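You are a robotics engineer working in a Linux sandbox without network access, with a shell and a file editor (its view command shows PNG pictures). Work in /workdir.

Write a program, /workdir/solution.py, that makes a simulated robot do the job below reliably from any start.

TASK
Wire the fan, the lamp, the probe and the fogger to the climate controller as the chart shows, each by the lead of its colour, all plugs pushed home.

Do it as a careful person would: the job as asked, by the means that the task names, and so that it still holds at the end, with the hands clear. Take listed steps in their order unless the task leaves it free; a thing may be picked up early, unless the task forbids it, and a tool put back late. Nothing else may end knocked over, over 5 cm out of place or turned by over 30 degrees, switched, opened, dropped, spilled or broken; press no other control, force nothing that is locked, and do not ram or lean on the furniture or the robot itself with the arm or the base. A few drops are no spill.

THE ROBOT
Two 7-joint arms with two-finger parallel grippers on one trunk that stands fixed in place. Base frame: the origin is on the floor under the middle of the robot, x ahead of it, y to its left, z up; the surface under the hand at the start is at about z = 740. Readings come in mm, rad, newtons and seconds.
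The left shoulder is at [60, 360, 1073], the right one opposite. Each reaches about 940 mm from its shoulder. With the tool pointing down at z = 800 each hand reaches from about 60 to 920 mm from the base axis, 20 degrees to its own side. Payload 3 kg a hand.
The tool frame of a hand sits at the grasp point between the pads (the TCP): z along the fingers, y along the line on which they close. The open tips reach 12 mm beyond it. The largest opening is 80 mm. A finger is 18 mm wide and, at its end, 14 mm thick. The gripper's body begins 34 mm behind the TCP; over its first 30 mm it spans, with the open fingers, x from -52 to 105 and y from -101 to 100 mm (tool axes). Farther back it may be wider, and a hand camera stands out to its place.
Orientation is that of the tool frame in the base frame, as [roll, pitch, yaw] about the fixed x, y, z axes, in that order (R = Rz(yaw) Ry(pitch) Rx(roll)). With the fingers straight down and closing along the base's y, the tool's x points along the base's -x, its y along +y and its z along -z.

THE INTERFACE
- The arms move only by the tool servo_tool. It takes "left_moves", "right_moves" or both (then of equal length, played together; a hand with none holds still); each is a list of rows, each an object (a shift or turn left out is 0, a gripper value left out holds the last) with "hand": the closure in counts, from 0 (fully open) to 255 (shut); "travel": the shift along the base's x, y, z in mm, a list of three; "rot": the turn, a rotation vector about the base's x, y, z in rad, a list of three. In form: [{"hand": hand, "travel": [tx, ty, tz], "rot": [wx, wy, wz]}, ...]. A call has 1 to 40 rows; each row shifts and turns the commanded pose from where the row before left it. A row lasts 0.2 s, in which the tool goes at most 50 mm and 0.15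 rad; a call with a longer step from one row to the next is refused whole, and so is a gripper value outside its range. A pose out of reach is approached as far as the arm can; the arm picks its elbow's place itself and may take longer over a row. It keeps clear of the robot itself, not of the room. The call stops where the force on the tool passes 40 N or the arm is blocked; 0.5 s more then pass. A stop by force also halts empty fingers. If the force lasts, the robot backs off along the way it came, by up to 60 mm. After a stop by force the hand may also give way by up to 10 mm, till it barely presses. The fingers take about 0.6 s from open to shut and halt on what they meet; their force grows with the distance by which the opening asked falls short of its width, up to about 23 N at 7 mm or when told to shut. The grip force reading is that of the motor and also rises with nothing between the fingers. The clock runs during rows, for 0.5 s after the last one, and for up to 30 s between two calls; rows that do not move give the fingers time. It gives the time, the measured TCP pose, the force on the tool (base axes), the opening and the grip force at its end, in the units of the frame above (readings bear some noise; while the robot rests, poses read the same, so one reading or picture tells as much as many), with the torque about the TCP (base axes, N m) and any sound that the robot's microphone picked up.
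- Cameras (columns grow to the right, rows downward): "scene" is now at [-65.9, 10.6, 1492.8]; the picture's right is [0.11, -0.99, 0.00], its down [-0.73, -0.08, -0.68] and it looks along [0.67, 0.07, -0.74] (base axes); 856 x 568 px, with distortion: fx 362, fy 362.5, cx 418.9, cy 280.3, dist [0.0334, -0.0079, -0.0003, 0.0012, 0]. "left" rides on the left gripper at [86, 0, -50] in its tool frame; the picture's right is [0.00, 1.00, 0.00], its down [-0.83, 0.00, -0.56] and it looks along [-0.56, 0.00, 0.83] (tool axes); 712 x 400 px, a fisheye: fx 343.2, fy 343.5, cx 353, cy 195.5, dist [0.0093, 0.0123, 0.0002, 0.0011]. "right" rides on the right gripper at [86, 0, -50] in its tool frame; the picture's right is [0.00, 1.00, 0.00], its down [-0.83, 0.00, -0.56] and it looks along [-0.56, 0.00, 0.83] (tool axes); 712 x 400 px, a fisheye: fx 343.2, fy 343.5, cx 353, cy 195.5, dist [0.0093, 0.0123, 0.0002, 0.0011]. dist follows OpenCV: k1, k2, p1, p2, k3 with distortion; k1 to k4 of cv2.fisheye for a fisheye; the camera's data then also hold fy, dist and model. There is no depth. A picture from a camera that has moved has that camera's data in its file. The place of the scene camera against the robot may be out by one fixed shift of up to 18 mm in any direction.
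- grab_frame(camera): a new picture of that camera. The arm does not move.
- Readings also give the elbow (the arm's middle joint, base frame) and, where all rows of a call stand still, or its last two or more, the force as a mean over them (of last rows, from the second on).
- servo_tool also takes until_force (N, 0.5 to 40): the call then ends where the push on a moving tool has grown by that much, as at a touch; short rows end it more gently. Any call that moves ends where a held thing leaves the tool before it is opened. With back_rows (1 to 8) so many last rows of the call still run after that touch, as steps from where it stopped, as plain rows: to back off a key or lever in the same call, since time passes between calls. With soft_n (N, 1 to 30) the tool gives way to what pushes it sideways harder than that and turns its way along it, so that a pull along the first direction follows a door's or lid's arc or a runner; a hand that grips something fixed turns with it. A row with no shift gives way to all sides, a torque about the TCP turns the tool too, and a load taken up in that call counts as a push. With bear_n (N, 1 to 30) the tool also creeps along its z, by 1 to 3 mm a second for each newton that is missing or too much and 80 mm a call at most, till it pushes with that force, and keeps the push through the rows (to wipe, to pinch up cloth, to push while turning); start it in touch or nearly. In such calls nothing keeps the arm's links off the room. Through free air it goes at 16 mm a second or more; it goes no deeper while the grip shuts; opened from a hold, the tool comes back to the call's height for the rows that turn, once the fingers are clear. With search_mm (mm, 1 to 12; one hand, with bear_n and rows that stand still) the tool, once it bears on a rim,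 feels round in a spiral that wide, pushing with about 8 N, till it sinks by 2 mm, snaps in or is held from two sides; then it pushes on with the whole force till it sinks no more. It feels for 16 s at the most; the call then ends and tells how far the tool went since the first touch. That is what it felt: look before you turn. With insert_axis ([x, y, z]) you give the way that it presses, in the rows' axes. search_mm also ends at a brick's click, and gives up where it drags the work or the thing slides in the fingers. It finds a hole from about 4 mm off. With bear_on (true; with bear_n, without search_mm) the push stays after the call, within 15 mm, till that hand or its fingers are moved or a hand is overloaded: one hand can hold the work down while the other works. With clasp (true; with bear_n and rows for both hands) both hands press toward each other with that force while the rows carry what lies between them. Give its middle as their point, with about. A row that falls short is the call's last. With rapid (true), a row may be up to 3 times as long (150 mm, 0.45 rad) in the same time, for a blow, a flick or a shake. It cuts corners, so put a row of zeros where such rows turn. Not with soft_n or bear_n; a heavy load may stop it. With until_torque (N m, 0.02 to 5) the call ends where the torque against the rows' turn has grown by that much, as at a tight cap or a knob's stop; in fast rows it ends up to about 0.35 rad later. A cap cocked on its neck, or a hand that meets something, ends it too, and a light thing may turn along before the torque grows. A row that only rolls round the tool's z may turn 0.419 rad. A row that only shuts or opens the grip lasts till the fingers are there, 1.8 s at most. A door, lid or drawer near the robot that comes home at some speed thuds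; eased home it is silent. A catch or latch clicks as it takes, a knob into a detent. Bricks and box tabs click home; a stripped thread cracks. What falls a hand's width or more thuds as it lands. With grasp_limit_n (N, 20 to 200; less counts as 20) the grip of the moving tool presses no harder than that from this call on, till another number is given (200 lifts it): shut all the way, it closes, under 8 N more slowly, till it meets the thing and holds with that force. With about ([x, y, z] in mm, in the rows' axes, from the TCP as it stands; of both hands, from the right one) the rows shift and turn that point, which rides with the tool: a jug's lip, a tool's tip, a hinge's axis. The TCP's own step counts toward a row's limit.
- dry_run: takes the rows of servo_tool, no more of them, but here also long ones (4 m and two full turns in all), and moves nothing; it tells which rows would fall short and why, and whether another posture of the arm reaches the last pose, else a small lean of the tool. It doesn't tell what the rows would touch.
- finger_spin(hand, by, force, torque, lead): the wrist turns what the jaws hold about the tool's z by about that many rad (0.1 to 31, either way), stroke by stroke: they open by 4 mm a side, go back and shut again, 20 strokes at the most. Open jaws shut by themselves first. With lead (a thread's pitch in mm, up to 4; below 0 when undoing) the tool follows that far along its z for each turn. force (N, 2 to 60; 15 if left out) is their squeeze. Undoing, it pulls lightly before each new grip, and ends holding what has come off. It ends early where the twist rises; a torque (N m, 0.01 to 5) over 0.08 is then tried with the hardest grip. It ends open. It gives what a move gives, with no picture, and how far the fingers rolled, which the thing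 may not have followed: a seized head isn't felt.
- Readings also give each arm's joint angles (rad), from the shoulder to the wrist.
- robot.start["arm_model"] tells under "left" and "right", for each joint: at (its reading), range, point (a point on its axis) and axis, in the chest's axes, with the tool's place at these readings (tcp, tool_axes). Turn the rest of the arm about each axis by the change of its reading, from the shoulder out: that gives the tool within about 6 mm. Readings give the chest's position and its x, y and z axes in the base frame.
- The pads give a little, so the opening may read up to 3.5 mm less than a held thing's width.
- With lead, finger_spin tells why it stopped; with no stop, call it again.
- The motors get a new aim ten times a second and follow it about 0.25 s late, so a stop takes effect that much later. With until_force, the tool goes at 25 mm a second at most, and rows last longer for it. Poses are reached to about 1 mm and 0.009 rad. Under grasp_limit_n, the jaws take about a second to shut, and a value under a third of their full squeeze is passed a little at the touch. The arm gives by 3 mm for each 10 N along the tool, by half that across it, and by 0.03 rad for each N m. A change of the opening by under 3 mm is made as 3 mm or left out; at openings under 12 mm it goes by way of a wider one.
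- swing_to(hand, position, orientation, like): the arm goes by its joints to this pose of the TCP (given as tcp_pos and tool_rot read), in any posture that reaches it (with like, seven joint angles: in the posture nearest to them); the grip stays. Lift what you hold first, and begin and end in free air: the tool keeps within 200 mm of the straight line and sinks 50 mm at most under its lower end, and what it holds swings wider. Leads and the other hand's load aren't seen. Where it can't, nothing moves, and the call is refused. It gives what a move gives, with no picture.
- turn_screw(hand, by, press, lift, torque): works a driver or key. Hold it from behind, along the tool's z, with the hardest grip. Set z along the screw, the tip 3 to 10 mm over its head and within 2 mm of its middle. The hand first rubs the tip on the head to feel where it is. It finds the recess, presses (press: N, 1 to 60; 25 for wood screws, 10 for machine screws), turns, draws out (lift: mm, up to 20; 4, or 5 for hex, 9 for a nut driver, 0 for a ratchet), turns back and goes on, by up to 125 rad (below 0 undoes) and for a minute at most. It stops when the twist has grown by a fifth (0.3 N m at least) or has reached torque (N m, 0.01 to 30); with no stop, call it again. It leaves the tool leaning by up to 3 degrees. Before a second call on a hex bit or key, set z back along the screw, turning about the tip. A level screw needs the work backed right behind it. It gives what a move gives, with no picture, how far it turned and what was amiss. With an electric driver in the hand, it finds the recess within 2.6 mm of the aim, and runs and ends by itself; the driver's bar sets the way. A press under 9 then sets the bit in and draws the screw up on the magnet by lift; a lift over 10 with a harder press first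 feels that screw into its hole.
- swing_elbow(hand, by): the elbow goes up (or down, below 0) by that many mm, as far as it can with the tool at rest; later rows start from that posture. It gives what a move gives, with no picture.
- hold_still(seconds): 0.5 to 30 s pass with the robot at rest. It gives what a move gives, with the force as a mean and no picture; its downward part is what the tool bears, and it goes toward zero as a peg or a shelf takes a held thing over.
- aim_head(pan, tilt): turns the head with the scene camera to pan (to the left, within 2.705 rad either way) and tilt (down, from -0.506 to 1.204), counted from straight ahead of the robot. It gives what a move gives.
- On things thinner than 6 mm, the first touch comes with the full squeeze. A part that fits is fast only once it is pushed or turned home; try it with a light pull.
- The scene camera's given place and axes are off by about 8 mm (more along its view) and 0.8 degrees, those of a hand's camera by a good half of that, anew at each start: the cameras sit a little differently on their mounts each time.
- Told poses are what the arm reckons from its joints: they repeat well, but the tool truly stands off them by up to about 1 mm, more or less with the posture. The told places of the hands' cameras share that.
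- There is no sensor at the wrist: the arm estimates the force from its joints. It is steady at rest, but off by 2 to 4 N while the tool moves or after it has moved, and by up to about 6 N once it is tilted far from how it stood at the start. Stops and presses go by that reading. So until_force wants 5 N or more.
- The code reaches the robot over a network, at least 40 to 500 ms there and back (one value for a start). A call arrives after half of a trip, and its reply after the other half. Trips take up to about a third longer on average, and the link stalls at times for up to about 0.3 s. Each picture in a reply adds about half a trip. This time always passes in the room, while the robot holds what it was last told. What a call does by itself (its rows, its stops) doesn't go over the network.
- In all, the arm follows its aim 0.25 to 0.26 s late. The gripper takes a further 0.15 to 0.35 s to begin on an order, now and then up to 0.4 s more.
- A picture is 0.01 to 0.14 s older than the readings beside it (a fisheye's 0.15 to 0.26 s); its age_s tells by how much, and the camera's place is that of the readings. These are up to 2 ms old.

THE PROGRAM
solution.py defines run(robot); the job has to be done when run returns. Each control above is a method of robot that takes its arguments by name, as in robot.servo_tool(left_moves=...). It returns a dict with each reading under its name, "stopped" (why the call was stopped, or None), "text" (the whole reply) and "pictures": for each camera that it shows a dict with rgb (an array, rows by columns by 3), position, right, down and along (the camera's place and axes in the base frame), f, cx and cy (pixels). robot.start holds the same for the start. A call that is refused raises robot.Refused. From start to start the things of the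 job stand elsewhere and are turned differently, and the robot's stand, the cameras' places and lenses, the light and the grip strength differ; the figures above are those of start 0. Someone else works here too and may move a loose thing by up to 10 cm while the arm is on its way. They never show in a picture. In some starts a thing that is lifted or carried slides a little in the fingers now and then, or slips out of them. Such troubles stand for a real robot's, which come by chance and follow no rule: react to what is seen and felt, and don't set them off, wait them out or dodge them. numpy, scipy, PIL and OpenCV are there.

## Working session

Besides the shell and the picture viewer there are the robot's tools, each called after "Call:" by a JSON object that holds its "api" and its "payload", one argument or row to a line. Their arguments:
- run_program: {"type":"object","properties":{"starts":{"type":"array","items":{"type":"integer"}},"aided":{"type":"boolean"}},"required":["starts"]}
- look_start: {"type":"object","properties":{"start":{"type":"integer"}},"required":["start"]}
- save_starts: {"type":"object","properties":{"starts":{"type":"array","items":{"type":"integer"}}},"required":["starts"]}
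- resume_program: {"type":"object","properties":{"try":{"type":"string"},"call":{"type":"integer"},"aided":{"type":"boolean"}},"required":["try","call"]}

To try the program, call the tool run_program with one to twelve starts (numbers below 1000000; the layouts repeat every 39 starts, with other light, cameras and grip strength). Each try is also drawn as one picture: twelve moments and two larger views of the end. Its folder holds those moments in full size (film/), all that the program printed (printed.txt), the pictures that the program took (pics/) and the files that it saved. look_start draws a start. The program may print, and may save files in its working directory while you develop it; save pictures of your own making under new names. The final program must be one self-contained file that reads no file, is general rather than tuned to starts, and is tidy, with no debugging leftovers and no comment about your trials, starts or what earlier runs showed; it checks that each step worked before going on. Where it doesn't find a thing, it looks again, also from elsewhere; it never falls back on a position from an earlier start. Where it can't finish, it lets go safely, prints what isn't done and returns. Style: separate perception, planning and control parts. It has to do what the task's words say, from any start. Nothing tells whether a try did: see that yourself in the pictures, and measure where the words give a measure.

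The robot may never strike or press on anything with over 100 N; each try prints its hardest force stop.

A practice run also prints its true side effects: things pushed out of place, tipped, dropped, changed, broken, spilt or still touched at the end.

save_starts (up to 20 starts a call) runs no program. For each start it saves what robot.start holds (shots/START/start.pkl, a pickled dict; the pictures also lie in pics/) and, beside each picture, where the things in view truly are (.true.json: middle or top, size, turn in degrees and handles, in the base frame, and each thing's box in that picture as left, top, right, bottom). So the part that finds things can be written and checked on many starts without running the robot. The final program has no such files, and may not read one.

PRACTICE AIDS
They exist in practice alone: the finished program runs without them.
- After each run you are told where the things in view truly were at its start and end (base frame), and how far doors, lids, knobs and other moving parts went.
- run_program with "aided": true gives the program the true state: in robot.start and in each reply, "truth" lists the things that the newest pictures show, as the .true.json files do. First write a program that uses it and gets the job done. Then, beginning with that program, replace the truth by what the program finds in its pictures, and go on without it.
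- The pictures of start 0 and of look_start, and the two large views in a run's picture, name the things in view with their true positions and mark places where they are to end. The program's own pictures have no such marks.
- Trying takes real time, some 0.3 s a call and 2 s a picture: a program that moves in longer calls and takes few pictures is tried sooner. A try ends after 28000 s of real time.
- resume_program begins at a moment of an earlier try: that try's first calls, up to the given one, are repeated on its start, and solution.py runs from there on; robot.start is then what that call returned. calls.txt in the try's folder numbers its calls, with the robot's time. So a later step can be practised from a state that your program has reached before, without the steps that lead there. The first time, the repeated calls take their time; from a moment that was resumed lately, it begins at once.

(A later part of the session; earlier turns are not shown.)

```bash
cd /workdir && cat src/e_plan.py
```

```text
# --------------------------------------------------------------------------
# Planning: grasps and the order of the work
# --------------------------------------------------------------------------

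# A plug is wired with the hand tipped forward, so that the hand stays clear of the devices.
PLUG_TILT = np.radians(28)
PLUG_GRIP = tool_pose([-7.5, 0, 9.0], 0, PLUG_TILT)
# To be moved, it is taken so high that the fingertips pass over cords.
HIGH_GRIPS = [tool_pose([-2, 0, 11.0]), tool_pose([2, 0, 11.0], np.pi), tool_pose([-2, 0, 13.5], 0, PLUG_TILT)]
GRASP_OPENING = 24.0
PINCH_HEIGHT = 12.8
PLUG_CARRY_HEIGHT = 75.0
LEAD_CARRY_HEIGHT = 250.0
DEVICE_HEIGHT = 205.0
HAND_CORNERS = np.array([(x, side * y, z) for side in (-1, 1) for x, y, z in (
    (-9, 26, 12), (9, 26, 12), (-52, 25, -46), (105, 30, -40), (-25, 101, -34), (25, 101, -34),
    (-32, 101, -95), (32, 101, -95), (-55, 55, -160), (55, 55, -160))])

# A lead that is lowered by its middle comes to lie like this, about the point between its plugs.
LAID_SIDE = np.array([(-24, 48), (-70, 59), (-120, 67), (-160, 52), (-181, 0)])
LAID_PLUG = (43.0, np.radians(-11))
LAID_DEPTH = -LAID_SIDE[-1, 0]
LAID_DOUBT = 25.0

# The cord of a wired plug hangs over the table up to here.
HANGING_X = -150.0

# Plugs lie best this far before their sockets, and no farther than this.
HANDY_X = -95.0
FARTHEST_X = -155.0
PLACES = [np.array([x, y]) for x in (HANDY_X, -130.0, -170.0, -210.0) for y in np.arange(-460.0, 461, 20)]
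TRIES = 2


@dataclass
class Step:
    purpose: str
    hand: str
    colour: str


@dataclass
class Wiring(Step):
    """Take a plug, off the table or out of its socket, and push it home."""
    plug: Plug
    socket: Socket


@dataclass
class Moving(Step):
    """Take a plug with a grip and put it down in another pose."""
    plug: Plug
    grip: Pose
    target: Pose


@dataclass
class Carrying(Step):
    """Pinch a stretch of cord, lift and carry it along one list of poses, and lay it down along another."""
    stretch: np.ndarray
    pinch: Pose
    path: list
    descent: list


@dataclass
class Way:
    """A way to wire a loose lead: as it lies, or from a better place, once the blockers have left its zone."""
    lead: Lead
    zone: np.ndarray
    blockers: list
    wiring: Wiring = None
    place: np.ndarray = None

    @property
    def effort(self):
        return len(self.blockers) + (0.0 if self.wiring else 0.9)


def plug_poses(pose, grip=PLUG_GRIP):
    """The hand's poses as it looks at a plug, stands over it and holds it."""
    grasp = pose @ grip
    heading = bearing(-grasp.rot[:, 0])
    look = tool_pose(pose.pos + [*(-40 * direction(heading)), 70], heading)
    return look, grasp.shifted((PLUG_CARRY_HEIGHT - grasp.pos[2]) * UP), grasp


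def insertion_poses(socket, as_taken, held):
    """The hand's poses with the held plug's pin at a socket's mouth, and with the plug home."""
    slide, lie = (as_taken.inverse() @ held).pos, PLUG_GRIP @ held
    pitch = rotation_vector(lie.rot)[1]
    if abs(slide[0]) > 6.0 or abs(slide[2]) > 3.0 or abs(pitch) > np.radians(8):
        raise Trouble("the plug has slid in the fingers")
    rise, droop = slide[2] * (abs(slide[2]) > 1.0), pitch - np.clip(pitch, -0.03, 0.03)
    home = (socket.seat() @ PLUG_GRIP).shifted([0, -lie.pos[1], -rise])
    return home.shifted([-PIN_LENGTH, 0, droop * (BODY_HALF[0] + PIN_LENGTH)]), home


def clear_of_devices(*poses):
    corners = np.concatenate([pose.apply(HAND_CORNERS) for pose in poses])
    return ((corners[:, 0] < -4) | (corners[:, 2] > DEVICE_HEIGHT)).all()


def fingers_fit(centre, heading, lead, others, margin=0.0):
    """Whether the open fingers find room on both sides of a part of a lead, with no other lead between them."""
    along, outer = np.linspace(-10, 14, 6), GRASP_OPENING / 2 + FINGER_THICKNESS
    across = np.linspace(-outer, outer, 13)
    whole = patch_points(centre, heading, along, across)
    fingers = patch_points(centre, heading, along, across[np.abs(across) >= GRASP_OPENING / 2])
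    return (distances(fingers, lead.points).min() > CORD_RADIUS + 2
            and all(distances(whole, other.points).min() > CORD_RADIUS + 3 + margin for other in others))


def laid_lead(colour, place):
    """The lead as it will lie when it is put down at a place."""
    corners = np.concatenate([LAID_SIDE, LAID_SIDE[-2::-1] * [1, -1]])
    cord = np.concatenate([np.linspace(a, b, 12) for a, b in zip(corners, corners[1:])]) + place
    plugs = [Plug(lying(place[0], place[1] + side * LAID_PLUG[0], side * LAID_PLUG[1])) for side in (1, -1)]
    return Lead(colour, plugs, cord, whole=True)


def swing_path(centre, outward, radius, angles, heading):
    """Poses on an upright arc, as a cord's end describes it about its other end."""
    return [tool_pose([*(centre + outward * radius * np.cos(angle)), PINCH_HEIGHT + radius * np.sin(angle)], heading)
            for angle in np.radians(angles)]


def others_than(lead, leads):
    return [other for other in leads if other.colour != lead.colour]


def on_top(lead, leads):
    return not any(other.colour in lead.under and not other.seated for other in leads)


def first(steps):
    return next(filter(None, steps), None)


class Planner:
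    """Chooses the next step from how the leads lie, and keeps account of what is done."""

    def __init__(self, reaches, targets):
        self.reaches = reaches
        self.targets = {colour: sorted(pair, key=lambda s: -s.pos[1]) for colour, pair in targets.items()}
        self.serving = {socket: [hand for hand in sorted(HANDS, key=lambda hand: -SIDE[hand] * socket.pos[1])
                                 if reaches(hand, *plug_poses(socket.seat()))]
                        for pair in targets.values() for socket in pair}
        self.home, self.pile = {}, []
        self.tries, self.setbacks = Counter(), Counter()

    def next_step(self, leads):
        """The step to take, or None if there is none."""
        self._stack(leads)
        step = first(self._steps(leads))
        if step is None and self.tries:
            self.tries.clear()
            step = first(self._steps(leads))
        if step:
            self.tries[step.colour, step.purpose] += 1
        return step

    def note_setback(self, step):
        self.setbacks[step.colour] += 1

    def note_success(self, step, seating):
        self.pile = [colour for colour in self.pile if colour != step.colour] + [step.colour]
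        self.tries[step.colour, "wire"] = 0
        if seating:
            self.home[step.socket] = seating
            self.tries.clear()

    def note_loose(self, seating):
        del self.home[seating.plug.socket]

    def to_confirm(self, leads):
        """The seatings to look at closely: any that looks amiss from afar, and all of them at the end."""
        seen = {plug.socket for lead in leads for plug in lead.seated if plug.looks_home}
        return [seating for socket, seating in self.home.items() if socket not in seen or not self.undone()]

    def undone(self):
        return [(colour, socket) for colour, pair in self.targets.items() for socket in pair if socket not in self.home]

    # What comes first

    def _stack(self, leads):
        """Settle which lead lies on which: the one moved last is on top, and interwoven ones take turns."""
        for lead in leads:
            if lead.colour in self.pile:
                lead.under &= set(self.pile[self.pile.index(lead.colour):])
        above = set()
        for _ in leads:
            lead = min((lead for lead in leads if lead.colour not in above), key=lambda lead: len(lead.under - above))
            lead.under &= above
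            above.add(lead.colour)

    def _steps(self, leads):
        """Possible steps, best first; None stands for one that cannot be done."""
        for lead in leads:
            yield from (self._reseating(lead, plug) for plug in lead.seated if plug.socket not in self.home)
        for lead in leads:
            if len(lead.seated) == 1:
                socket = next(s for s in self.targets[lead.colour] if s is not lead.seated[0].socket)
                for plug in lead.loose:
                    yield self._wiring(lead, leads, plug, socket) if self._may(lead, "wire") else None
                    yield self._moving(lead, leads, plug, socket)
                yield self._dragging(lead, leads)
        loose = [lead for lead in leads if lead.loose and not lead.seated]
        for way in sorted((way for lead in loose for way in self._ways(lead, leads)), key=lambda way: way.effort):
            for blocker in way.blockers:
                yield self._parking(blocker, leads, way.zone) if on_top(blocker, leads) else None
            if not way.blockers:
                yield way.wiring or self._carrying("bring", way.lead, leads, way.place)
        for lead in sorted(loose, key=lambda lead: len(lead.under)):
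            yield from self._makeshifts(lead, leads)

    def _makeshifts(self, lead, leads):
        """Steps for a loose lead that cannot be brought to lie just right."""
        if self._may(lead, "wire") and on_top(lead, leads):
            yield first(self._wiring(lead, leads, *pair) for pair in self._openers(lead))
        yield self._parking(lead, leads)
        for plug, socket in sorted(self._pairs(lead), key=lambda pair: -abs(pair[0].xy[1] - pair[1].pos[1])):
            yield self._moving(lead, leads, plug, socket)
        yield self._dragging(lead, leads)

    def _may(self, lead, purpose):
        """Whether a kind of step is worth another try before anything new is wired."""
        return self.tries[lead.colour, purpose] < TRIES

    def _ways(self, lead, leads):
        wired = [other for other in leads if other.seated]
        wiring, zone = self._may(lead, "wire") and self._first_wiring(lead, wired), self._zone(lead)
        if wiring:
            yield Way(lead, zone, self._blockers(lead, leads, zone), wiring=wiring)
        if self._may(lead, "bring"):
            layings = [(place, laid_lead(lead.colour, place)) for _, place in self._places(lead)]
            ready = ((place, laid) for margin in (12.0, 3.0) for place, laid in layings
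                     if self._can_let_go(laid, wired) and self._first_wiring(laid, wired, margin))
            for place, laid in itertools.islice(ready, 0, 7, 3):
                yield Way(lead, self._zone(laid), self._blockers(lead, leads, self._zone(laid)), place=place)

    def _zone(self, lead):
        """Corners of the area that a lead and the fingers sweep as it is wired."""
        left, right = (socket.pos[1] for socket in self.targets[lead.colour])
        depth = BOOT_END + np.sqrt(max(CORD_LENGTH ** 2 - (left - right) ** 2, 0.0)) / 2
        final = [(0, left), (0, right), (-0.7 * depth, left), (-0.7 * depth, right), (-depth, (left + right) / 2)]
        fingers = [patch_points(plug.xy, plug.pose.heading, [-12, 8], [-20, 20]) for plug in lead.plugs]
        return np.concatenate([lead.points, final, *fingers])

    @staticmethod
    def _blockers(lead, leads, zone):
        """The loose leads that must be moved before a lead is wired within a zone."""
        loose = [other for other in others_than(lead, leads) if other.loose and not other.seated]
        found = [other for other in loose if other.colour in lead.under or within_hull(other.points, zone, 15).any()]
        for blocker in found:
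            found += [other for other in loose if other.colour in blocker.under and other not in found]
        return found

    # Steps that take a plug

    def _pairs(self, lead):
        """A loose lead's plugs, each with its socket, from left to right."""
        return list(zip(sorted(lead.plugs, key=lambda plug: -plug.xy[1]), self.targets[lead.colour]))

    def _openers(self, lead, margin=0.0):
        """The pairs that can be wired first without crossing or dragging the other plug, nearest first."""
        pairs, found = self._pairs(lead), []
        for side, (plug, socket), (other, _) in zip((1, -1), pairs, pairs[::-1]):
            reach = socket.pos[:2] - other.xy
            if side * reach[1] > 35 + margin / 2 and np.linalg.norm(reach) < 0.86 * CORD_LENGTH - margin:
                found.append((plug, socket))
        return sorted(found, key=lambda pair: abs(pair[0].xy[1] - pair[1].pos[1]))

    def _wiring(self, lead, leads, plug, socket, margin=0.0):
        """Wiring this plug to this socket, if a hand can do it."""
        poses = plug_poses(plug.pose)
        if (abs(plug.pose.heading) < np.radians(75) and clear_of_devices(*poses)
                and fingers_fit(poses[-1].pos[:2], plug.pose.heading, lead, others_than(lead, leads), margin)):
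            for hand in self.serving[socket]:
                if self.reaches(hand, *poses):
                    return Wiring("wire", hand, lead.colour, plug, socket)
        return None

    def _first_wiring(self, lead, leads, margin=0.0):
        """The first of a loose lead's two wirings, if it lies well for both."""
        if not lead.whole or abs(lead.plugs[0].xy[1] - lead.plugs[1].xy[1]) < 40 or any(
                abs(plug.pose.heading) > np.radians(45) or plug.xy[0] < FARTHEST_X for plug in lead.plugs):
            return None
        for opener, _ in self._openers(lead, margin)[:1]:
            steps = {plug: self._wiring(lead, leads, plug, socket, margin) for plug, socket in self._pairs(lead)}
            if all(steps.values()):
                return steps[opener]
        return None

    def _reseating(self, lead, plug):
        """Pushing a plug in anew that is in its socket, but not known to be home."""
        hands = self.serving[plug.socket]
        return Wiring("reseat", hands[0], lead.colour, plug, plug.socket) if hands and self._may(lead, "reseat") else None

    def _moving(self, lead, leads, plug, socket):
        """Putting a plug down where it can be taken to be wired, or at least turned toward that."""
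        if not self._may(lead, "move"):
            return None
        partner = Lead(lead.colour, [other for other in lead.plugs if other is not plug])
        others = others_than(lead, leads) + [partner]
        raised = [Lead(other.colour, other.plugs, other.points[other.points[:, 0] > HANGING_X] if other.seated
                       else other.cord[:0]) for other in others]
        grips = [grip for grip in HIGH_GRIPS if clear_of_devices(*plug_poses(plug.pose, grip))
                 and fingers_fit((plug.pose @ grip).pos[:2], plug.pose.heading, partner, raised)]
        places = patch_points(np.array([HANDY_X, socket.pos[1]]), 0.0, np.arange(-120, 21, 20), np.arange(-120, 121, 10))
        places = [place for place in places if all(
            np.linalg.norm(place - other.xy) < 0.8 * CORD_LENGTH and abs(place[1] - other.xy[1]) > 60
            for other in partner.seated)]
        places.sort(key=lambda place: np.linalg.norm(place - [HANDY_X, socket.pos[1]]))
        for heading in (0.0, plug.pose.heading - np.clip(plug.pose.heading, -np.pi / 2, np.pi / 2)):
            free = (lying(*place, heading) for place in places if fingers_fit(place, heading, partner, others, 15.0))
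            moves = (pose for pose in free if (np.array(pose.gap(plug.pose)) > [15.0, 0.4]).any())
            for target in itertools.islice(moves, 0, 12, 3):
                halfway = lying(*(plug.xy + target.pos[:2]) / 2, (plug.pose.heading + heading) / 2)
                for grip, hand in itertools.product(grips, self.serving[socket] + list(HANDS)):
                    poses = [*plug_poses(plug.pose, grip), plug_poses(halfway, grip)[1], *plug_poses(target, grip)[1:]]
                    if clear_of_devices(*poses) and self.reaches(hand, *poses):
                        return Moving("move", hand, lead.colour, plug, grip, target)
        return None

    # Steps that take a cord

    def _middle(self, colour):
        return np.array([HANDY_X, np.mean([socket.pos[1] for socket in self.targets[colour]])])

    def _places(self, lead):
        """Places to carry a lead to, nearest to its sockets first, with how far off they are."""
        places = [(np.abs((place - self._middle(lead.colour)) * [2, 1]).sum(), place) for place in PLACES]
        return sorted(places, key=lambda item: item[0])

    @staticmethod
    def _can_let_go(laid, others):
        """Whether the fingers and the plugs come down on bare table."""
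        spots = [laid.cord[len(laid.cord) // 2]] + [plug.xy for plug in laid.plugs]
        return all((distances(spots, other.points) > [40, 20, 20]).all() for other in others)

    def _can_fetch(self, laid):
        """Whether the hand on the side of a lead's sockets can take it up again by its middle."""
        hand = max(HANDS, key=lambda hand: SIDE[hand] * self._middle(laid.colour)[1])
        middle = laid.cord[len(laid.cord) // 2] - [LAID_DOUBT, 0]
        return self.reaches(hand, tool_pose([*middle, PINCH_HEIGHT], -SIDE[hand] * np.pi / 2))

    def _parking(self, lead, leads, zone=None):
        """Carrying a lead to a free place outside a zone, best out of everything's way."""
        if not self._may(lead, "park"):
            return None
        others, now = others_than(lead, leads), np.mean([plug.xy for plug in lead.plugs], axis=0)
        zones = [self._zone(laid_lead(other.colour, self._middle(other.colour))) for other in others if not other.wired]
        free = []
        for cost, place in self._places(lead):
            laid = laid_lead(lead.colour, place)
            touched = [other for other in others if within_hull(other.points, laid.points, 25).any()]
            if (all(other.wired for other in touched) and self._can_let_go(laid, others)
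                    and (zone is None or not within_hull(laid.points, zone, 25).any())):
                crossed = sum(within_hull(laid.points, other, 25).any() for other in zones)
                ready = self._first_wiring(laid, others, margin=12.0) is not None
                cost += 400 * crossed + (0 if ready else 150 + 600 * len(touched))
                cost += 0 if ready or self._can_fetch(laid) else 2000
                free.append((cost + 1000 * (np.linalg.norm(place - now) < 25), place))
        places = [place for _, place in sorted(free, key=lambda item: item[0])]
        return first(self._carrying("park", lead, leads, place) for place in places[:60:2])

    def _pinches(self, lead, leads, indices):
        """Where the cord can be pinched, as (index, stretch of cord, heading of the cord)."""
        usable = [index for index in indices if 8 <= index < len(lead.cord) - 8]
        skip = 3 * (self.setbacks[lead.colour] % 4)
        for index in usable[skip:] + usable[:skip]:
            stretch = lead.cord[index - 7:index + 8]
            heading = bearing(stretch[0] - stretch[-1])
            if fingers_fit(lead.cord[index] - 2 * direction(heading), heading, lead, others_than(lead, leads)):
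                yield index, stretch, heading

    def _carrying(self, purpose, lead, leads, place):
        """Lifting a loose lead by its middle and laying it down at a place, if a hand can do it."""
        middle = len(lead.cord) // 2 if lead.whole else int(CORD_LENGTH / 4)
        indices = sorted(range(middle - 36, middle + 37, 2), key=lambda index: abs(index - middle))
        ends = np.mean([plug.xy for plug in lead.plugs], axis=0)
        for index, stretch, heading in itertools.islice(self._pinches(lead, leads, indices), 3):
            point, extra = lead.cord[index], 2 * abs(index - middle)
            radius, height = np.linalg.norm(point - ends) + 1e-6, LEAD_CARRY_HEIGHT + extra
            for hand in sorted(HANDS, key=lambda hand: -SIDE[hand] * (point[1] + place[1])):
                across = -SIDE[hand] * np.pi / 2
                start = across + wrap(2 * (heading - across)) / 2
                lift = swing_path(ends, (point - ends) / radius, radius, [15, 30, 45, 60, 75], start)
                for pose in lift:
                    pose.pos[0] = min(pose.pos[0], max(point[0], -110.0))
                lift.append(tool_pose([*lift[-1].pos[:2], height], start))
                lower = [tool_pose([*(place + [20, 0]), height], across),
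                         tool_pose([*(place + [10, 0]), height - 35], across),
                         *swing_path(place, direction(np.pi), LAID_DEPTH + extra, [75, 60, 45, 30, 15, 0.5], across)]
                pinch = tool_pose([*point, PINCH_HEIGHT], start)
                if clear_of_devices(pinch, *lift) and self.reaches(
                        hand, lower[-1].shifted([-LAID_DOUBT, 0, 0]), lower[-1], pinch, lower[0], lower[4],
                        lift[1], lift[-1], pinch.shifted(70 * UP)):
                    return Carrying(purpose, hand, lead.colour, stretch, pinch, lift + lower[:1], lower[1:])
        return None

    def _dragging(self, lead, leads):
        """Drawing a loose end away from the devices by the cord behind it."""
        if not self._may(lead, "drag") or not len(lead.cord):
            return None
        others, least = others_than(lead, leads), max(lead.cord[0, 0] + BOOT_END - HANDY_X, 40.0)
        for index, stretch, heading in itertools.islice(self._pinches(lead, leads, range(12, 120, 2)), 0, None, 3):
            for back, aside in itertools.product((least, least + 30), (0, 30, -30)):
                spot = lead.cord[index] + [-back, aside]
                if (any(distances([spot], other.points)[0] < 35 for other in others) or any(
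                        np.linalg.norm(spot - plug.boot) > 0.9 * CORD_LENGTH - 2 * index for plug in lead.seated)):
                    continue
                for hand, start in itertools.product(HANDS, (heading, heading + np.pi)):
                    pinch, end = (tool_pose([*xy, PINCH_HEIGHT], start) for xy in (lead.cord[index], spot))
                    path = [pose.shifted(20 * UP) for pose in (pinch, end)]
                    if clear_of_devices(pinch) and self.reaches(hand, end, pinch, pinch.shifted(70 * UP)):
                        return Carrying("drag", hand, lead.colour, stretch, pinch, path, [end.shifted(UP)])
        return None
```

```bash
cd /workdir && cat src/c_leads.py dev/hooks.py
```

```text
# --------------------------------------------------------------------------
# Perception: plugs and cords
# --------------------------------------------------------------------------

class TableMap:
    """The table from above at 1 mm a cell: which lead's colour shows where."""

    def __init__(self, views, low, high, sockets=()):
        self.low = np.array(low, float)
        x, y = np.meshgrid(np.arange(low[0], high[0]), np.arange(low[1], high[1]), indexing="ij")
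        points = np.stack([x, y, np.full(x.shape, 3.0)], axis=-1)
        details = []
        for view in views:
            sight = view.pose.pos - points
            details.append(view.sees(points) * sight[..., 2] / (sight ** 2).sum(axis=-1))
        finest = np.max(details, axis=0)
        self.seen = finest > 0
        for socket in sockets:
            self.seen &= (x < 0) | (np.abs(y - socket.pos[1]) > 28)
        self.labels = np.full(x.shape, -1, np.int8)
        for view, detail in zip(views, details):
            use = self.seen & (detail > 0.97 * finest) & (self.labels < 0)
            self.labels[use] = colour_labels(view.sample(points)[use])

    def at(self, layer, points, outside=0):
        cells = np.rint(np.asarray(points)[..., :2] - self.low).astype(int)
        inside = ((cells >= 0) & (cells < layer.shape)).all(axis=-1)
        cells = np.clip(cells, 0, np.array(layer.shape) - 1)
        return np.where(inside, layer[cells[..., 0], cells[..., 1]], outside)

    def mask(self, colour):
        return self.labels == COLOURS.index(colour)

    def cells(self, colour):
        """Where a colour shows in front of the devices, thinned out."""
        cells = np.argwhere(cv2.blur(self.mask(colour).astype(np.float32), (5, 5))[::2, ::2] > 0.4) * 2 + self.low
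        return cells[cells[:, 0] < 0]


@dataclass(eq=False)
class Plug:
    """A plug's body; its x axis points along the pin."""
    pose: Pose
    socket: Socket = None

    @property
    def xy(self):
        return self.pose.pos[:2]

    @property
    def boot(self):
        return self.pose.apply([-BOOT_END, 0, 0])[:2]

    @property
    def looks_home(self):
        return self.pose.pos[0] > self.socket.seat().pos[0] - 4.5

    @property
    def points(self):
        """Middle lines of cords that would cover as much table as the plug."""
        return np.concatenate([patch_points(self.xy, self.pose.heading, np.arange(-12, 13, 4), [-5, 5]),
                               patch_points(self.xy, self.pose.heading, [-22, -17, 18, 24], [0])])


@dataclass(eq=False)
class Lead:
    """What is seen of a lead.

    The cord runs from a loose end on, and to the other loose plug if it is whole.
    traces are other places where its colour shows; under names the leads that lie on it.
    """
    colour: str
    plugs: list
    cord: np.ndarray = field(default_factory=lambda: np.zeros((0, 2)))
    whole: bool = False
    traces: np.ndarray = field(default_factory=lambda: np.zeros((0, 2)))
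    under: set = field(default_factory=set)

    @property
    def points(self):
        return np.concatenate([self.cord, self.traces, *(plug.points for plug in self.plugs)])

    @property
    def seated(self):
        return [plug for plug in self.plugs if plug.socket]

    @property
    def loose(self):
        return [plug for plug in self.plugs if plug.socket is None]

    @property
    def wired(self):
        return len(self.seated) == 2

    @property
    def made_out(self):
        return self.whole or (len(self.plugs) == 2 and bool(self.seated))


def lying(x, y, heading):
    return Pose([x, y, BODY_HALF[2]], turn("z", heading))


def body_outline(view, pose):
    """Points of a plug's body (in its frame) along its outline in a picture, and the outline's normals."""
    corners = np.array(list(itertools.product((-1, 1), repeat=3))) * (BODY_HALF - BODY_ROUNDING)
    pixels = view.project(pose.apply(corners))
    hull = cv2.convexHull(pixels.astype(np.float32), returnPoints=False).ravel()
    points, normals = [], []
    for a, b in zip(hull, np.roll(hull, -1)):
        edge = pixels[b] - pixels[a]
        length = np.linalg.norm(edge)
        normal = np.array([edge[1], -edge[0]]) / (length + 1e-9)
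        normal *= np.sign(normal @ (pixels[a] - pixels.mean(axis=0)))
        count = int(length / view.scale(pose.pos) / 1.5)
        for t in (np.arange(count) + 0.5) / max(count, 1):
            points.append(corners[a] + t * (corners[b] - corners[a]))
            normals.append(normal)
    return np.array(points).reshape(-1, 3), np.array(normals).reshape(-1, 2)


def colour_edges(view, colour, pixels, normals, reach):
    """How far along each normal the colour ends, in pixels; nan where it does not."""
    offsets = np.arange(-reach - 3, reach + 3.1, 0.25)
    rgb = view.sample_pixels(pixels[:, None] + offsets[:, None] * normals[:, None])
    own = colour_labels(rgb) == COLOURS.index(colour)
    strength = (chroma(rgb) * np.exp(-1j * np.radians(HUES[colour]))).real
    edges = np.full(len(pixels), np.nan)
    for i, (inside, profile) in enumerate(zip(own, strength)):
        ends = np.nonzero(inside[:-1] & ~inside[1:])[0]
        ends = ends[np.abs(offsets[ends]) <= reach]
        if len(ends):
            end = ends[np.argmin(np.abs(offsets[ends]))]
            first = max(end - 12, 0)
            first += np.argmax(profile[first:end + 1])
            below = np.nonzero(profile[first:end + 10] < profile[first] / 2)[0]
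            if len(below):
                edges[i] = offsets[first + below[0]] - 0.125
    return edges


def fit_plug(view, colour, pose_of, values, spread, reach=5.0):
    """Fit a plug's body to the outline of its colour.

    pose_of turns the values into a pose; spread says how far they may stray.
    Returns the values and the share of the outline that agrees with them.
    """
    start = values = np.array(values, float)
    agreement = 0.0
    for span in (reach, 0.6 * reach, 2.0, 1.5):
        points, normals = body_outline(view, pose_of(values))
        scale = view.scale(pose_of(values).pos)

        def outline(v):
            placed = pose_of(v).apply(points)
            return view.project(placed) + normals * (BODY_ROUNDING * view.scale(placed))[:, None]

        if len(points) < 10:
            return start, 0.0
        guess = outline(values)
        offsets = colour_edges(view, colour, guess, normals, max(span * scale, 1.5))
        found = ~np.isnan(offsets)
        if found.sum() < 8:
            return start, 0.0

        def misfit(v):
            return (((outline(v) - guess) * normals).sum(axis=1) - offsets)[found]

        values = least_squares(lambda v: np.r_[misfit(v), (v - start) / spread], values,
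                               loss="soft_l1", f_scale=0.5, x_scale=spread, max_nfev=15).x
        agreement = (np.abs(misfit(values)) < 0.6 + 0.4 * scale).sum() / len(points)
    return values, agreement


def fit_lying_plug(view, colour, pose):
    values, agreement = fit_plug(view, colour, lambda v: lying(*v), [*pose.pos[:2], pose.heading], [8, 8, 0.4])
    return lying(*values), agreement


def plug_guesses(table, colour):
    """Places and headings at which the colour is shaped like a plug with its cord, best first."""
    own = table.mask(colour).astype(np.float32)
    shown = np.where(table.labels >= 0, np.maximum(own, 0.5), 0.0)
    thick = cv2.blur(own, (11, 11))
    peaks = np.argwhere((thick > 0.62) & (thick >= ndimage.maximum_filter(thick, 9)))
    headings = np.radians(np.arange(0, 360, 8))
    parts = [(1.0, shown, np.arange(-12, 13, 3), np.arange(-5, 6, 2.5)),
             (0.5, shown, np.arange(-32, -16, 2), [-1, 0, 1]),
             (-0.5, own, np.arange(20, 29, 2), np.arange(-6, 7, 2)),
             (-0.4, own, np.arange(-30, -19, 2), [-9, -7, 7, 9]),
             (-0.5, own, np.arange(-12, 13, 3), [-12, 12])]
    shapes = [(weight, layer, np.array([patch_points(0.0, h, along, across) for h in headings]))
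              for weight, layer, along, across in parts]
    shifts = patch_points(0.0, 0.0, np.arange(-10, 11, 2), np.arange(-10, 11, 2))
    tried, guesses = [], []
    for peak in peaks[np.argsort(-thick[tuple(peaks.T)])] + table.low:
        if len(tried) < 12 and all(np.linalg.norm(peak - other) > 10 for other in tried):
            tried.append(peak)
            centres = peak + shifts
            score = sum(weight * table.at(layer, centres[:, None, None] + shape).mean(axis=-1)
                        for weight, layer, shape in shapes)
            place, heading = np.unravel_index(score.argmax(), score.shape)
            guesses.append((score.max(), lying(*centres[place], headings[heading])))
    return [pose for score, pose in sorted(guesses, key=lambda guess: -guess[0]) if score > 0.75]


def nearest_view(views, pose):
    """The view that shows a plug's body largest and unhidden, or None."""
    corners = pose.apply(np.array(list(itertools.product((-1, 1), repeat=3))) * BODY_HALF)
    return max((view for view in views if view.sees(corners).all()), default=None,
               key=lambda view: view.scale(pose.pos))


def seated_plug(views, colour, socket):
    """The plug of this colour in a socket, or None."""
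    view = nearest_view(views, socket.seat())
    if view is None:
        return None
    top = socket.seat().apply([np.c_[patch_points(0.0, 0.0, np.arange(-11, 12, 2), [-3, 0, 3]), np.full(36, 7.0)]])
    if (colour_labels(view.sample(top)) == COLOURS.index(colour)).mean() < 0.45:
        return None
    shift, agreement = fit_plug(view, colour, socket.seat().shifted, np.zeros(3), [8.0, 2.0, 0.3])
    return Plug(socket.seat().shifted(shift), socket) if agreement > 0.4 and abs(shift[1]) < 4 else None


@dataclass
class Seating:
    """A plug as a hand's camera saw it right after it had been pushed home."""
    hand: str
    colour: str
    plug: Plug

    def holds(self, view):
        """Whether the plug is still as deep in a later view from the same place."""
        plug = seated_plug([view], self.colour, self.plug.socket)
        return plug is not None and plug.pose.pos[0] > self.plug.pose.pos[0] - 1.2


def loose_plugs(table, views, colour, seated):
    plugs = []
    for guess in plug_guesses(table, colour):
        view = nearest_view(views, guess)
        if view is None or any(np.linalg.norm(view.project(guess.pos) - view.project(plug.pose.pos))
                               < 14 * view.scale(guess.pos) for plug in seated):
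            continue
        pose, agreement = fit_lying_plug(view, colour, guess)
        if agreement > 0.35 and all(np.linalg.norm(pose.pos[:2] - plug.xy) > 12 for _, plug in plugs):
            plugs.append((agreement, Plug(pose)))
    return [plug for _, plug in sorted(plugs, key=lambda item: -item[0])][:2 - len(seated)]


def lying_plug_near(view, colour, plug):
    """A lying plug as a close view shows it, or None if it is not where it was."""
    table = TableMap([view], plug.xy - 60, plug.xy + 60)
    fits = [fit_lying_plug(view, colour, guess) for guess in [plug.pose] + plug_guesses(table, colour)[:2]]
    pose, agreement = max(fits, key=lambda fit: fit[1])
    distance, angle = pose.gap(plug.pose)
    return Plug(pose) if agreement > 0.5 and distance < 10 and angle < 0.5 else None


def trace_cord(table, colour, plug, goal=None, length=1.2 * CORD_LENGTH):
    """Follow a cord from a plug's boot, under other cords and through crossings.

    Returns its middle line in steps of 2 mm, and whether it came to the goal.
    """
    own = cv2.GaussianBlur(table.mask(colour).astype(np.float32), (0, 0), 1.3)
    gain = np.maximum(np.minimum(6 * own, 2.0 + 0.8 * own) - 1.5,
                      np.where(table.labels >= 0, -0.2, np.where(table.seen, -1.5, -0.5)))
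    stride, bends = np.array([2.0, 4.0, 6.0, 8.0]), np.radians(np.arange(-40, 41, 5))
    starts = patch_points(plug.boot, plug.pose.heading, [0], [-3, 0, 3])
    paths, headings, scores = starts[:, None], np.full(3, plug.pose.heading + np.pi), np.zeros(3)
    best = (0.0, paths[1], False)
    for step in range(int(length / 8)):
        headings = (headings[:, None] + bends).ravel()
        parent = np.repeat(np.arange(len(paths)), len(bends))
        points = paths[parent, -1][:, None] + direction(headings)[:, None] * stride[:, None]
        scores = scores[parent] + table.at(gain, points, -1.0).mean(axis=1) - 1.5 * np.tile(bends ** 2, len(paths))
        order = np.argsort(-scores)
        states = np.c_[points[:, -1] / 2.5, wrap(headings) / 0.25].round()[order]
        keep = order[np.sort(np.unique(states, axis=0, return_index=True)[1])[:150]]
        paths = np.concatenate([paths[parent[keep]], points[keep]], axis=1)
        headings, scores = headings[keep], scores[keep]
        if goal is not None:
            there = np.nonzero(np.linalg.norm(paths[:, -1] - goal, axis=1) < 9)[0]
            if len(there) and step * 8 > 0.65 * CORD_LENGTH and scores[there[0]] > 0.3 * step:
                return paths[there[0]], True
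        if scores[0] > best[0]:
            best = (scores[0], paths[0], False)
        elif scores[0] < best[0] - 10:
            break
    return best[1:]


def find_lead(table, views, colour, sockets):
    """The lead of a colour, which belongs in these sockets."""
    seated = [plug for socket in sockets if (plug := seated_plug(views, colour, socket))]
    lead = Lead(colour, (loose_plugs(table, views, colour, seated) if len(seated) < 2 else []) + seated)
    if lead.loose:
        goal = lead.plugs[1].boot if len(lead.loose) == 2 else None
        lead.cord, lead.whole = trace_cord(table, colour, lead.plugs[0], goal)
        if len(lead.loose) == 2 and not lead.whole:
            cord, whole = trace_cord(table, colour, lead.plugs[1], lead.plugs[0].boot)
            if whole or len(cord) > len(lead.cord):
                lead.plugs, lead.cord, lead.whole = lead.plugs[::-1], cord, whole
        spines = [patch_points(plug.xy, plug.pose.heading, np.arange(-BOOT_END, 10, 2), [0]) for plug in lead.loose]
        shown = table.at(table.labels, np.concatenate([lead.cord, *spines]), -1)
        lead.under = {other for index, other in enumerate(COLOURS) if other != colour and (shown == index).any()}
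    elif len(seated) == 1:
        lead.cord = trace_cord(table, colour, seated[0])[0][::-1]
    if not lead.whole:
        cells = table.cells(colour)
        lead.traces = cells[distances(cells, lead.points) > 16]
    return lead


def leads_in(views, targets, area):
    table = TableMap(views, *area, sockets=sum(targets.values(), []))
    return [find_lead(table, views, colour, sockets) for colour, sockets in targets.items()]


def cord_shift(view, colour, stretch):
    """How far a stretch of cord lies off where it was seen before, or None if it is gone."""
    middle = stretch.mean(axis=0)
    table = TableMap([view], middle - 60, middle + 60)
    own = cv2.GaussianBlur(table.mask(colour).astype(np.float32), (0, 0), 1.5)
    shifts = np.arange(-10, 10.1, 0.5)[:, None] * direction(bearing(stretch[-1] - stretch[0]) + np.pi / 2)
    score = table.at(own, stretch + shifts[:, None]).mean(axis=1)
    return shifts[score.argmax()] if score.max() > 0.45 else None


def held_plug(view, colour, expected):
    """The pose in the tool frame of the plug between the fingers, or None."""
    def pose_of(values):
        return view.gripper @ expected @ Pose(values[:3], turn("y", values[3]))

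    fits = [fit_plug(version, colour, pose_of, [0, 0, drop, 0], [2.0, 3.0, 4.0, 0.05], reach=4.0)
            for version in (view, view.lightened()) for drop in (0, -4)]
    values, agreement = max(fits, key=lambda fit: fit[1])
    return view.gripper.inverse() @ pose_of(values) if agreement > 0.55 else None

def _install(robot):
    G=globals(); cnt=Counter(); st={'seq':[]}
    def note(*a): print('##',*a,file=robot.f,flush=True)
    def bench(): return (st['rig'].bench.pos,st['rig'].bench.rot)
    def keep(name,view,**k):
        cnt[name]+=1; pickle.dump({'view':flat(view),'bench':bench(),'truth':robot.truth,**k},open(f'{name}{cnt[name]:02d}.pkl','wb'))
    def truth_err(colour,pose):
        ts=[t for t in robot.truth or [] if t['name']==colour+' plug']
        if not ts or pose is None: return ''
        q=st['rig'].bench@pose; t=min(ts,key=lambda t:np.linalg.norm(t['centre']-q.pos))
        return np.r_[(q.apply([2 if colour=='green' else 0,0,0])-t['centre'])@q.rot,np.degrees(wrap(q.heading-np.radians(t['yaw']+90)))]
    ri=Rig.__init__
    def init(s): ri(s); st['rig']=s
    Rig.__init__=init
    fl=G['find_lead']
    def find_lead(table,views,*a): st['table'],st['views']=table,views; return fl(table,views,*a)
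    G['find_lead']=find_lead
    ns=Planner.next_step
    def next_step(s,leads):
        st['planner']=s; state={'tries':dict(s.tries),'setbacks':dict(s.setbacks),'pile':list(s.pile),'home':[x.pos[1] for x in s.home]}
        t=time.process_time(); step=ns(s,leads); t=time.process_time()-t
        cnt['map']+=1; im=draw(st['table'],leads); tb=st['table']
        px=lambda p:tuple(int(v) for v in (np.array(tb.labels.shape)-1-(np.asarray(p)[:2]-tb.low))[::-1])
        if isinstance(step,Wiring): cv2.arrowedLine(im,px(step.plug.xy),px(step.socket.pos),(0,200,200),2); d=f'{step.plug.xy} {np.degrees(step.plug.pose.heading):.0f} -> {step.socket.pos[1]:.0f}'
        elif isinstance(step,Moving): cv2.arrowedLine(im,px(step.plug.xy),px(step.target.pos),(255,120,0),2); d=f'{step.plug.xy} {np.degrees(step.plug.pose.heading):.0f} grip {[g is step.grip for g in HIGH_GRIPS].index(True)} -> {step.target.pos[:2]} {np.degrees(step.target.heading):.0f}'
        elif step: cv2.arrowedLine(im,px(step.pinch.pos),px(step.descent[-1].pos),(200,0,200),2); d=f'{step.pinch.pos[:2]} -> {step.descent[-1].pos[:2]}'
        d=f'{step.purpose} {step.hand} {step.colour} {d}' if step else 'none'
        cv2.imwrite(f'map{cnt["map"]:02d}.png',im[:,:,::-1])
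        pickle.dump({'views':[flat(v) for v in st['views']],'bench':bench(),'targets':{c:[x.pos for x in p] for c,p in s.targets.items()},**state},open(f'map{cnt["map"]:02d}.pkl','wb'))
        note(f'[{cnt["map"]}] call {robot.n} views {len(st["views"])} plan {t:.1f}s',d,'|',' '.join(f'{l.colour[0]}{len(l.seated)}{len(l.loose)}{"w" if l.whole else ""}{"".join("<"+u[0] for u in l.under)}' for l in leads))
        note('over',*[f'{(p.pose.pos-p.socket.seat().pos)[0]:.1f}' for l in leads for p in l.seated])
        st['seq'].append(d[0]+(step.colour[0].upper() if step else '')+('+'*(len(st['views'])>4)))
        return step
    Planner.next_step=next_step
    lp=G['lying_plug_near']
    def lying_plug_near(view,colour,plug):
        r=lp(view,colour,plug); pose=plug.pose; keep('near',view,colour=colour,pose=(pose.pos,pose.rot))
        note('near',colour,None if r is None else (r.pose.pos-pose.pos,round(float(np.degrees(wrap(r.pose.heading-pose.heading))),1),round(float(fit_lying_plug(view,colour,r.pose)[1]),2)),'err',r and truth_err(colour,r.pose)); st['ref']=None; return r
    G['lying_plug_near']=lying_plug_near
    hp=G['held_plug']
    def held_plug(view,colour,exp):
        r=hp(view,colour,exp); keep('held',view,colour=colour)
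        if r is None: note('held None')
        else:
            d=exp.inverse()@r; ref=st.get('ref')
            if ref is None: st['ref']=r; note('taken',colour,d.pos,np.degrees(rotation_vector(d.rot))[1:2],'nominal err',truth_err(colour,view.gripper@exp))
            else: e=ref.inverse()@r; note('slide',colour,e.pos,np.degrees(rotation_vector(e.rot))[1:2],'nominal err',truth_err(colour,view.gripper@exp))
        return r
    G['held_plug']=held_plug
    sp=G['seated_plug']
    def seated_plug(views,colour,socket):
        r=sp(views,colour,socket)
        if len(views)==1:
            st['ref']=None; keep('seat',views[0],colour=colour,socket=socket.pos); note('seat',colour,round(socket.pos[1]),None if r is None else r.pose.pos-socket.seat().pos,'true',truth_err(colour,socket.seat()))
        return r
    G['seated_plug']=seated_plug
    ho=Seating.holds
    def holds(s,view):
        p=seated_plug([view],s.colour,s.plug.socket); d=None if p is None else round(float(p.pose.pos[0]-s.plug.pose.pos[0]),1); note('holds',s.colour,d); st.setdefault('holds',[]).append(d); return ho(s,view)
    Seating.holds=holds
    return st
_run=run
def run(robot):
    robot=Logged(robot); st=_install(robot)
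    _p=print
    def both(*a,**k):
        _p(*a,**k)
        if 'file' not in k: _p('## !!',*a,file=robot.f,flush=True)
    globals()['print']=both
    try: _run(robot)
    finally: _p(' '.join(st['seq']),'| elbow',robot.elbow,'swings',robot.swings,robot.odd,'holds',st.get('holds'))
```

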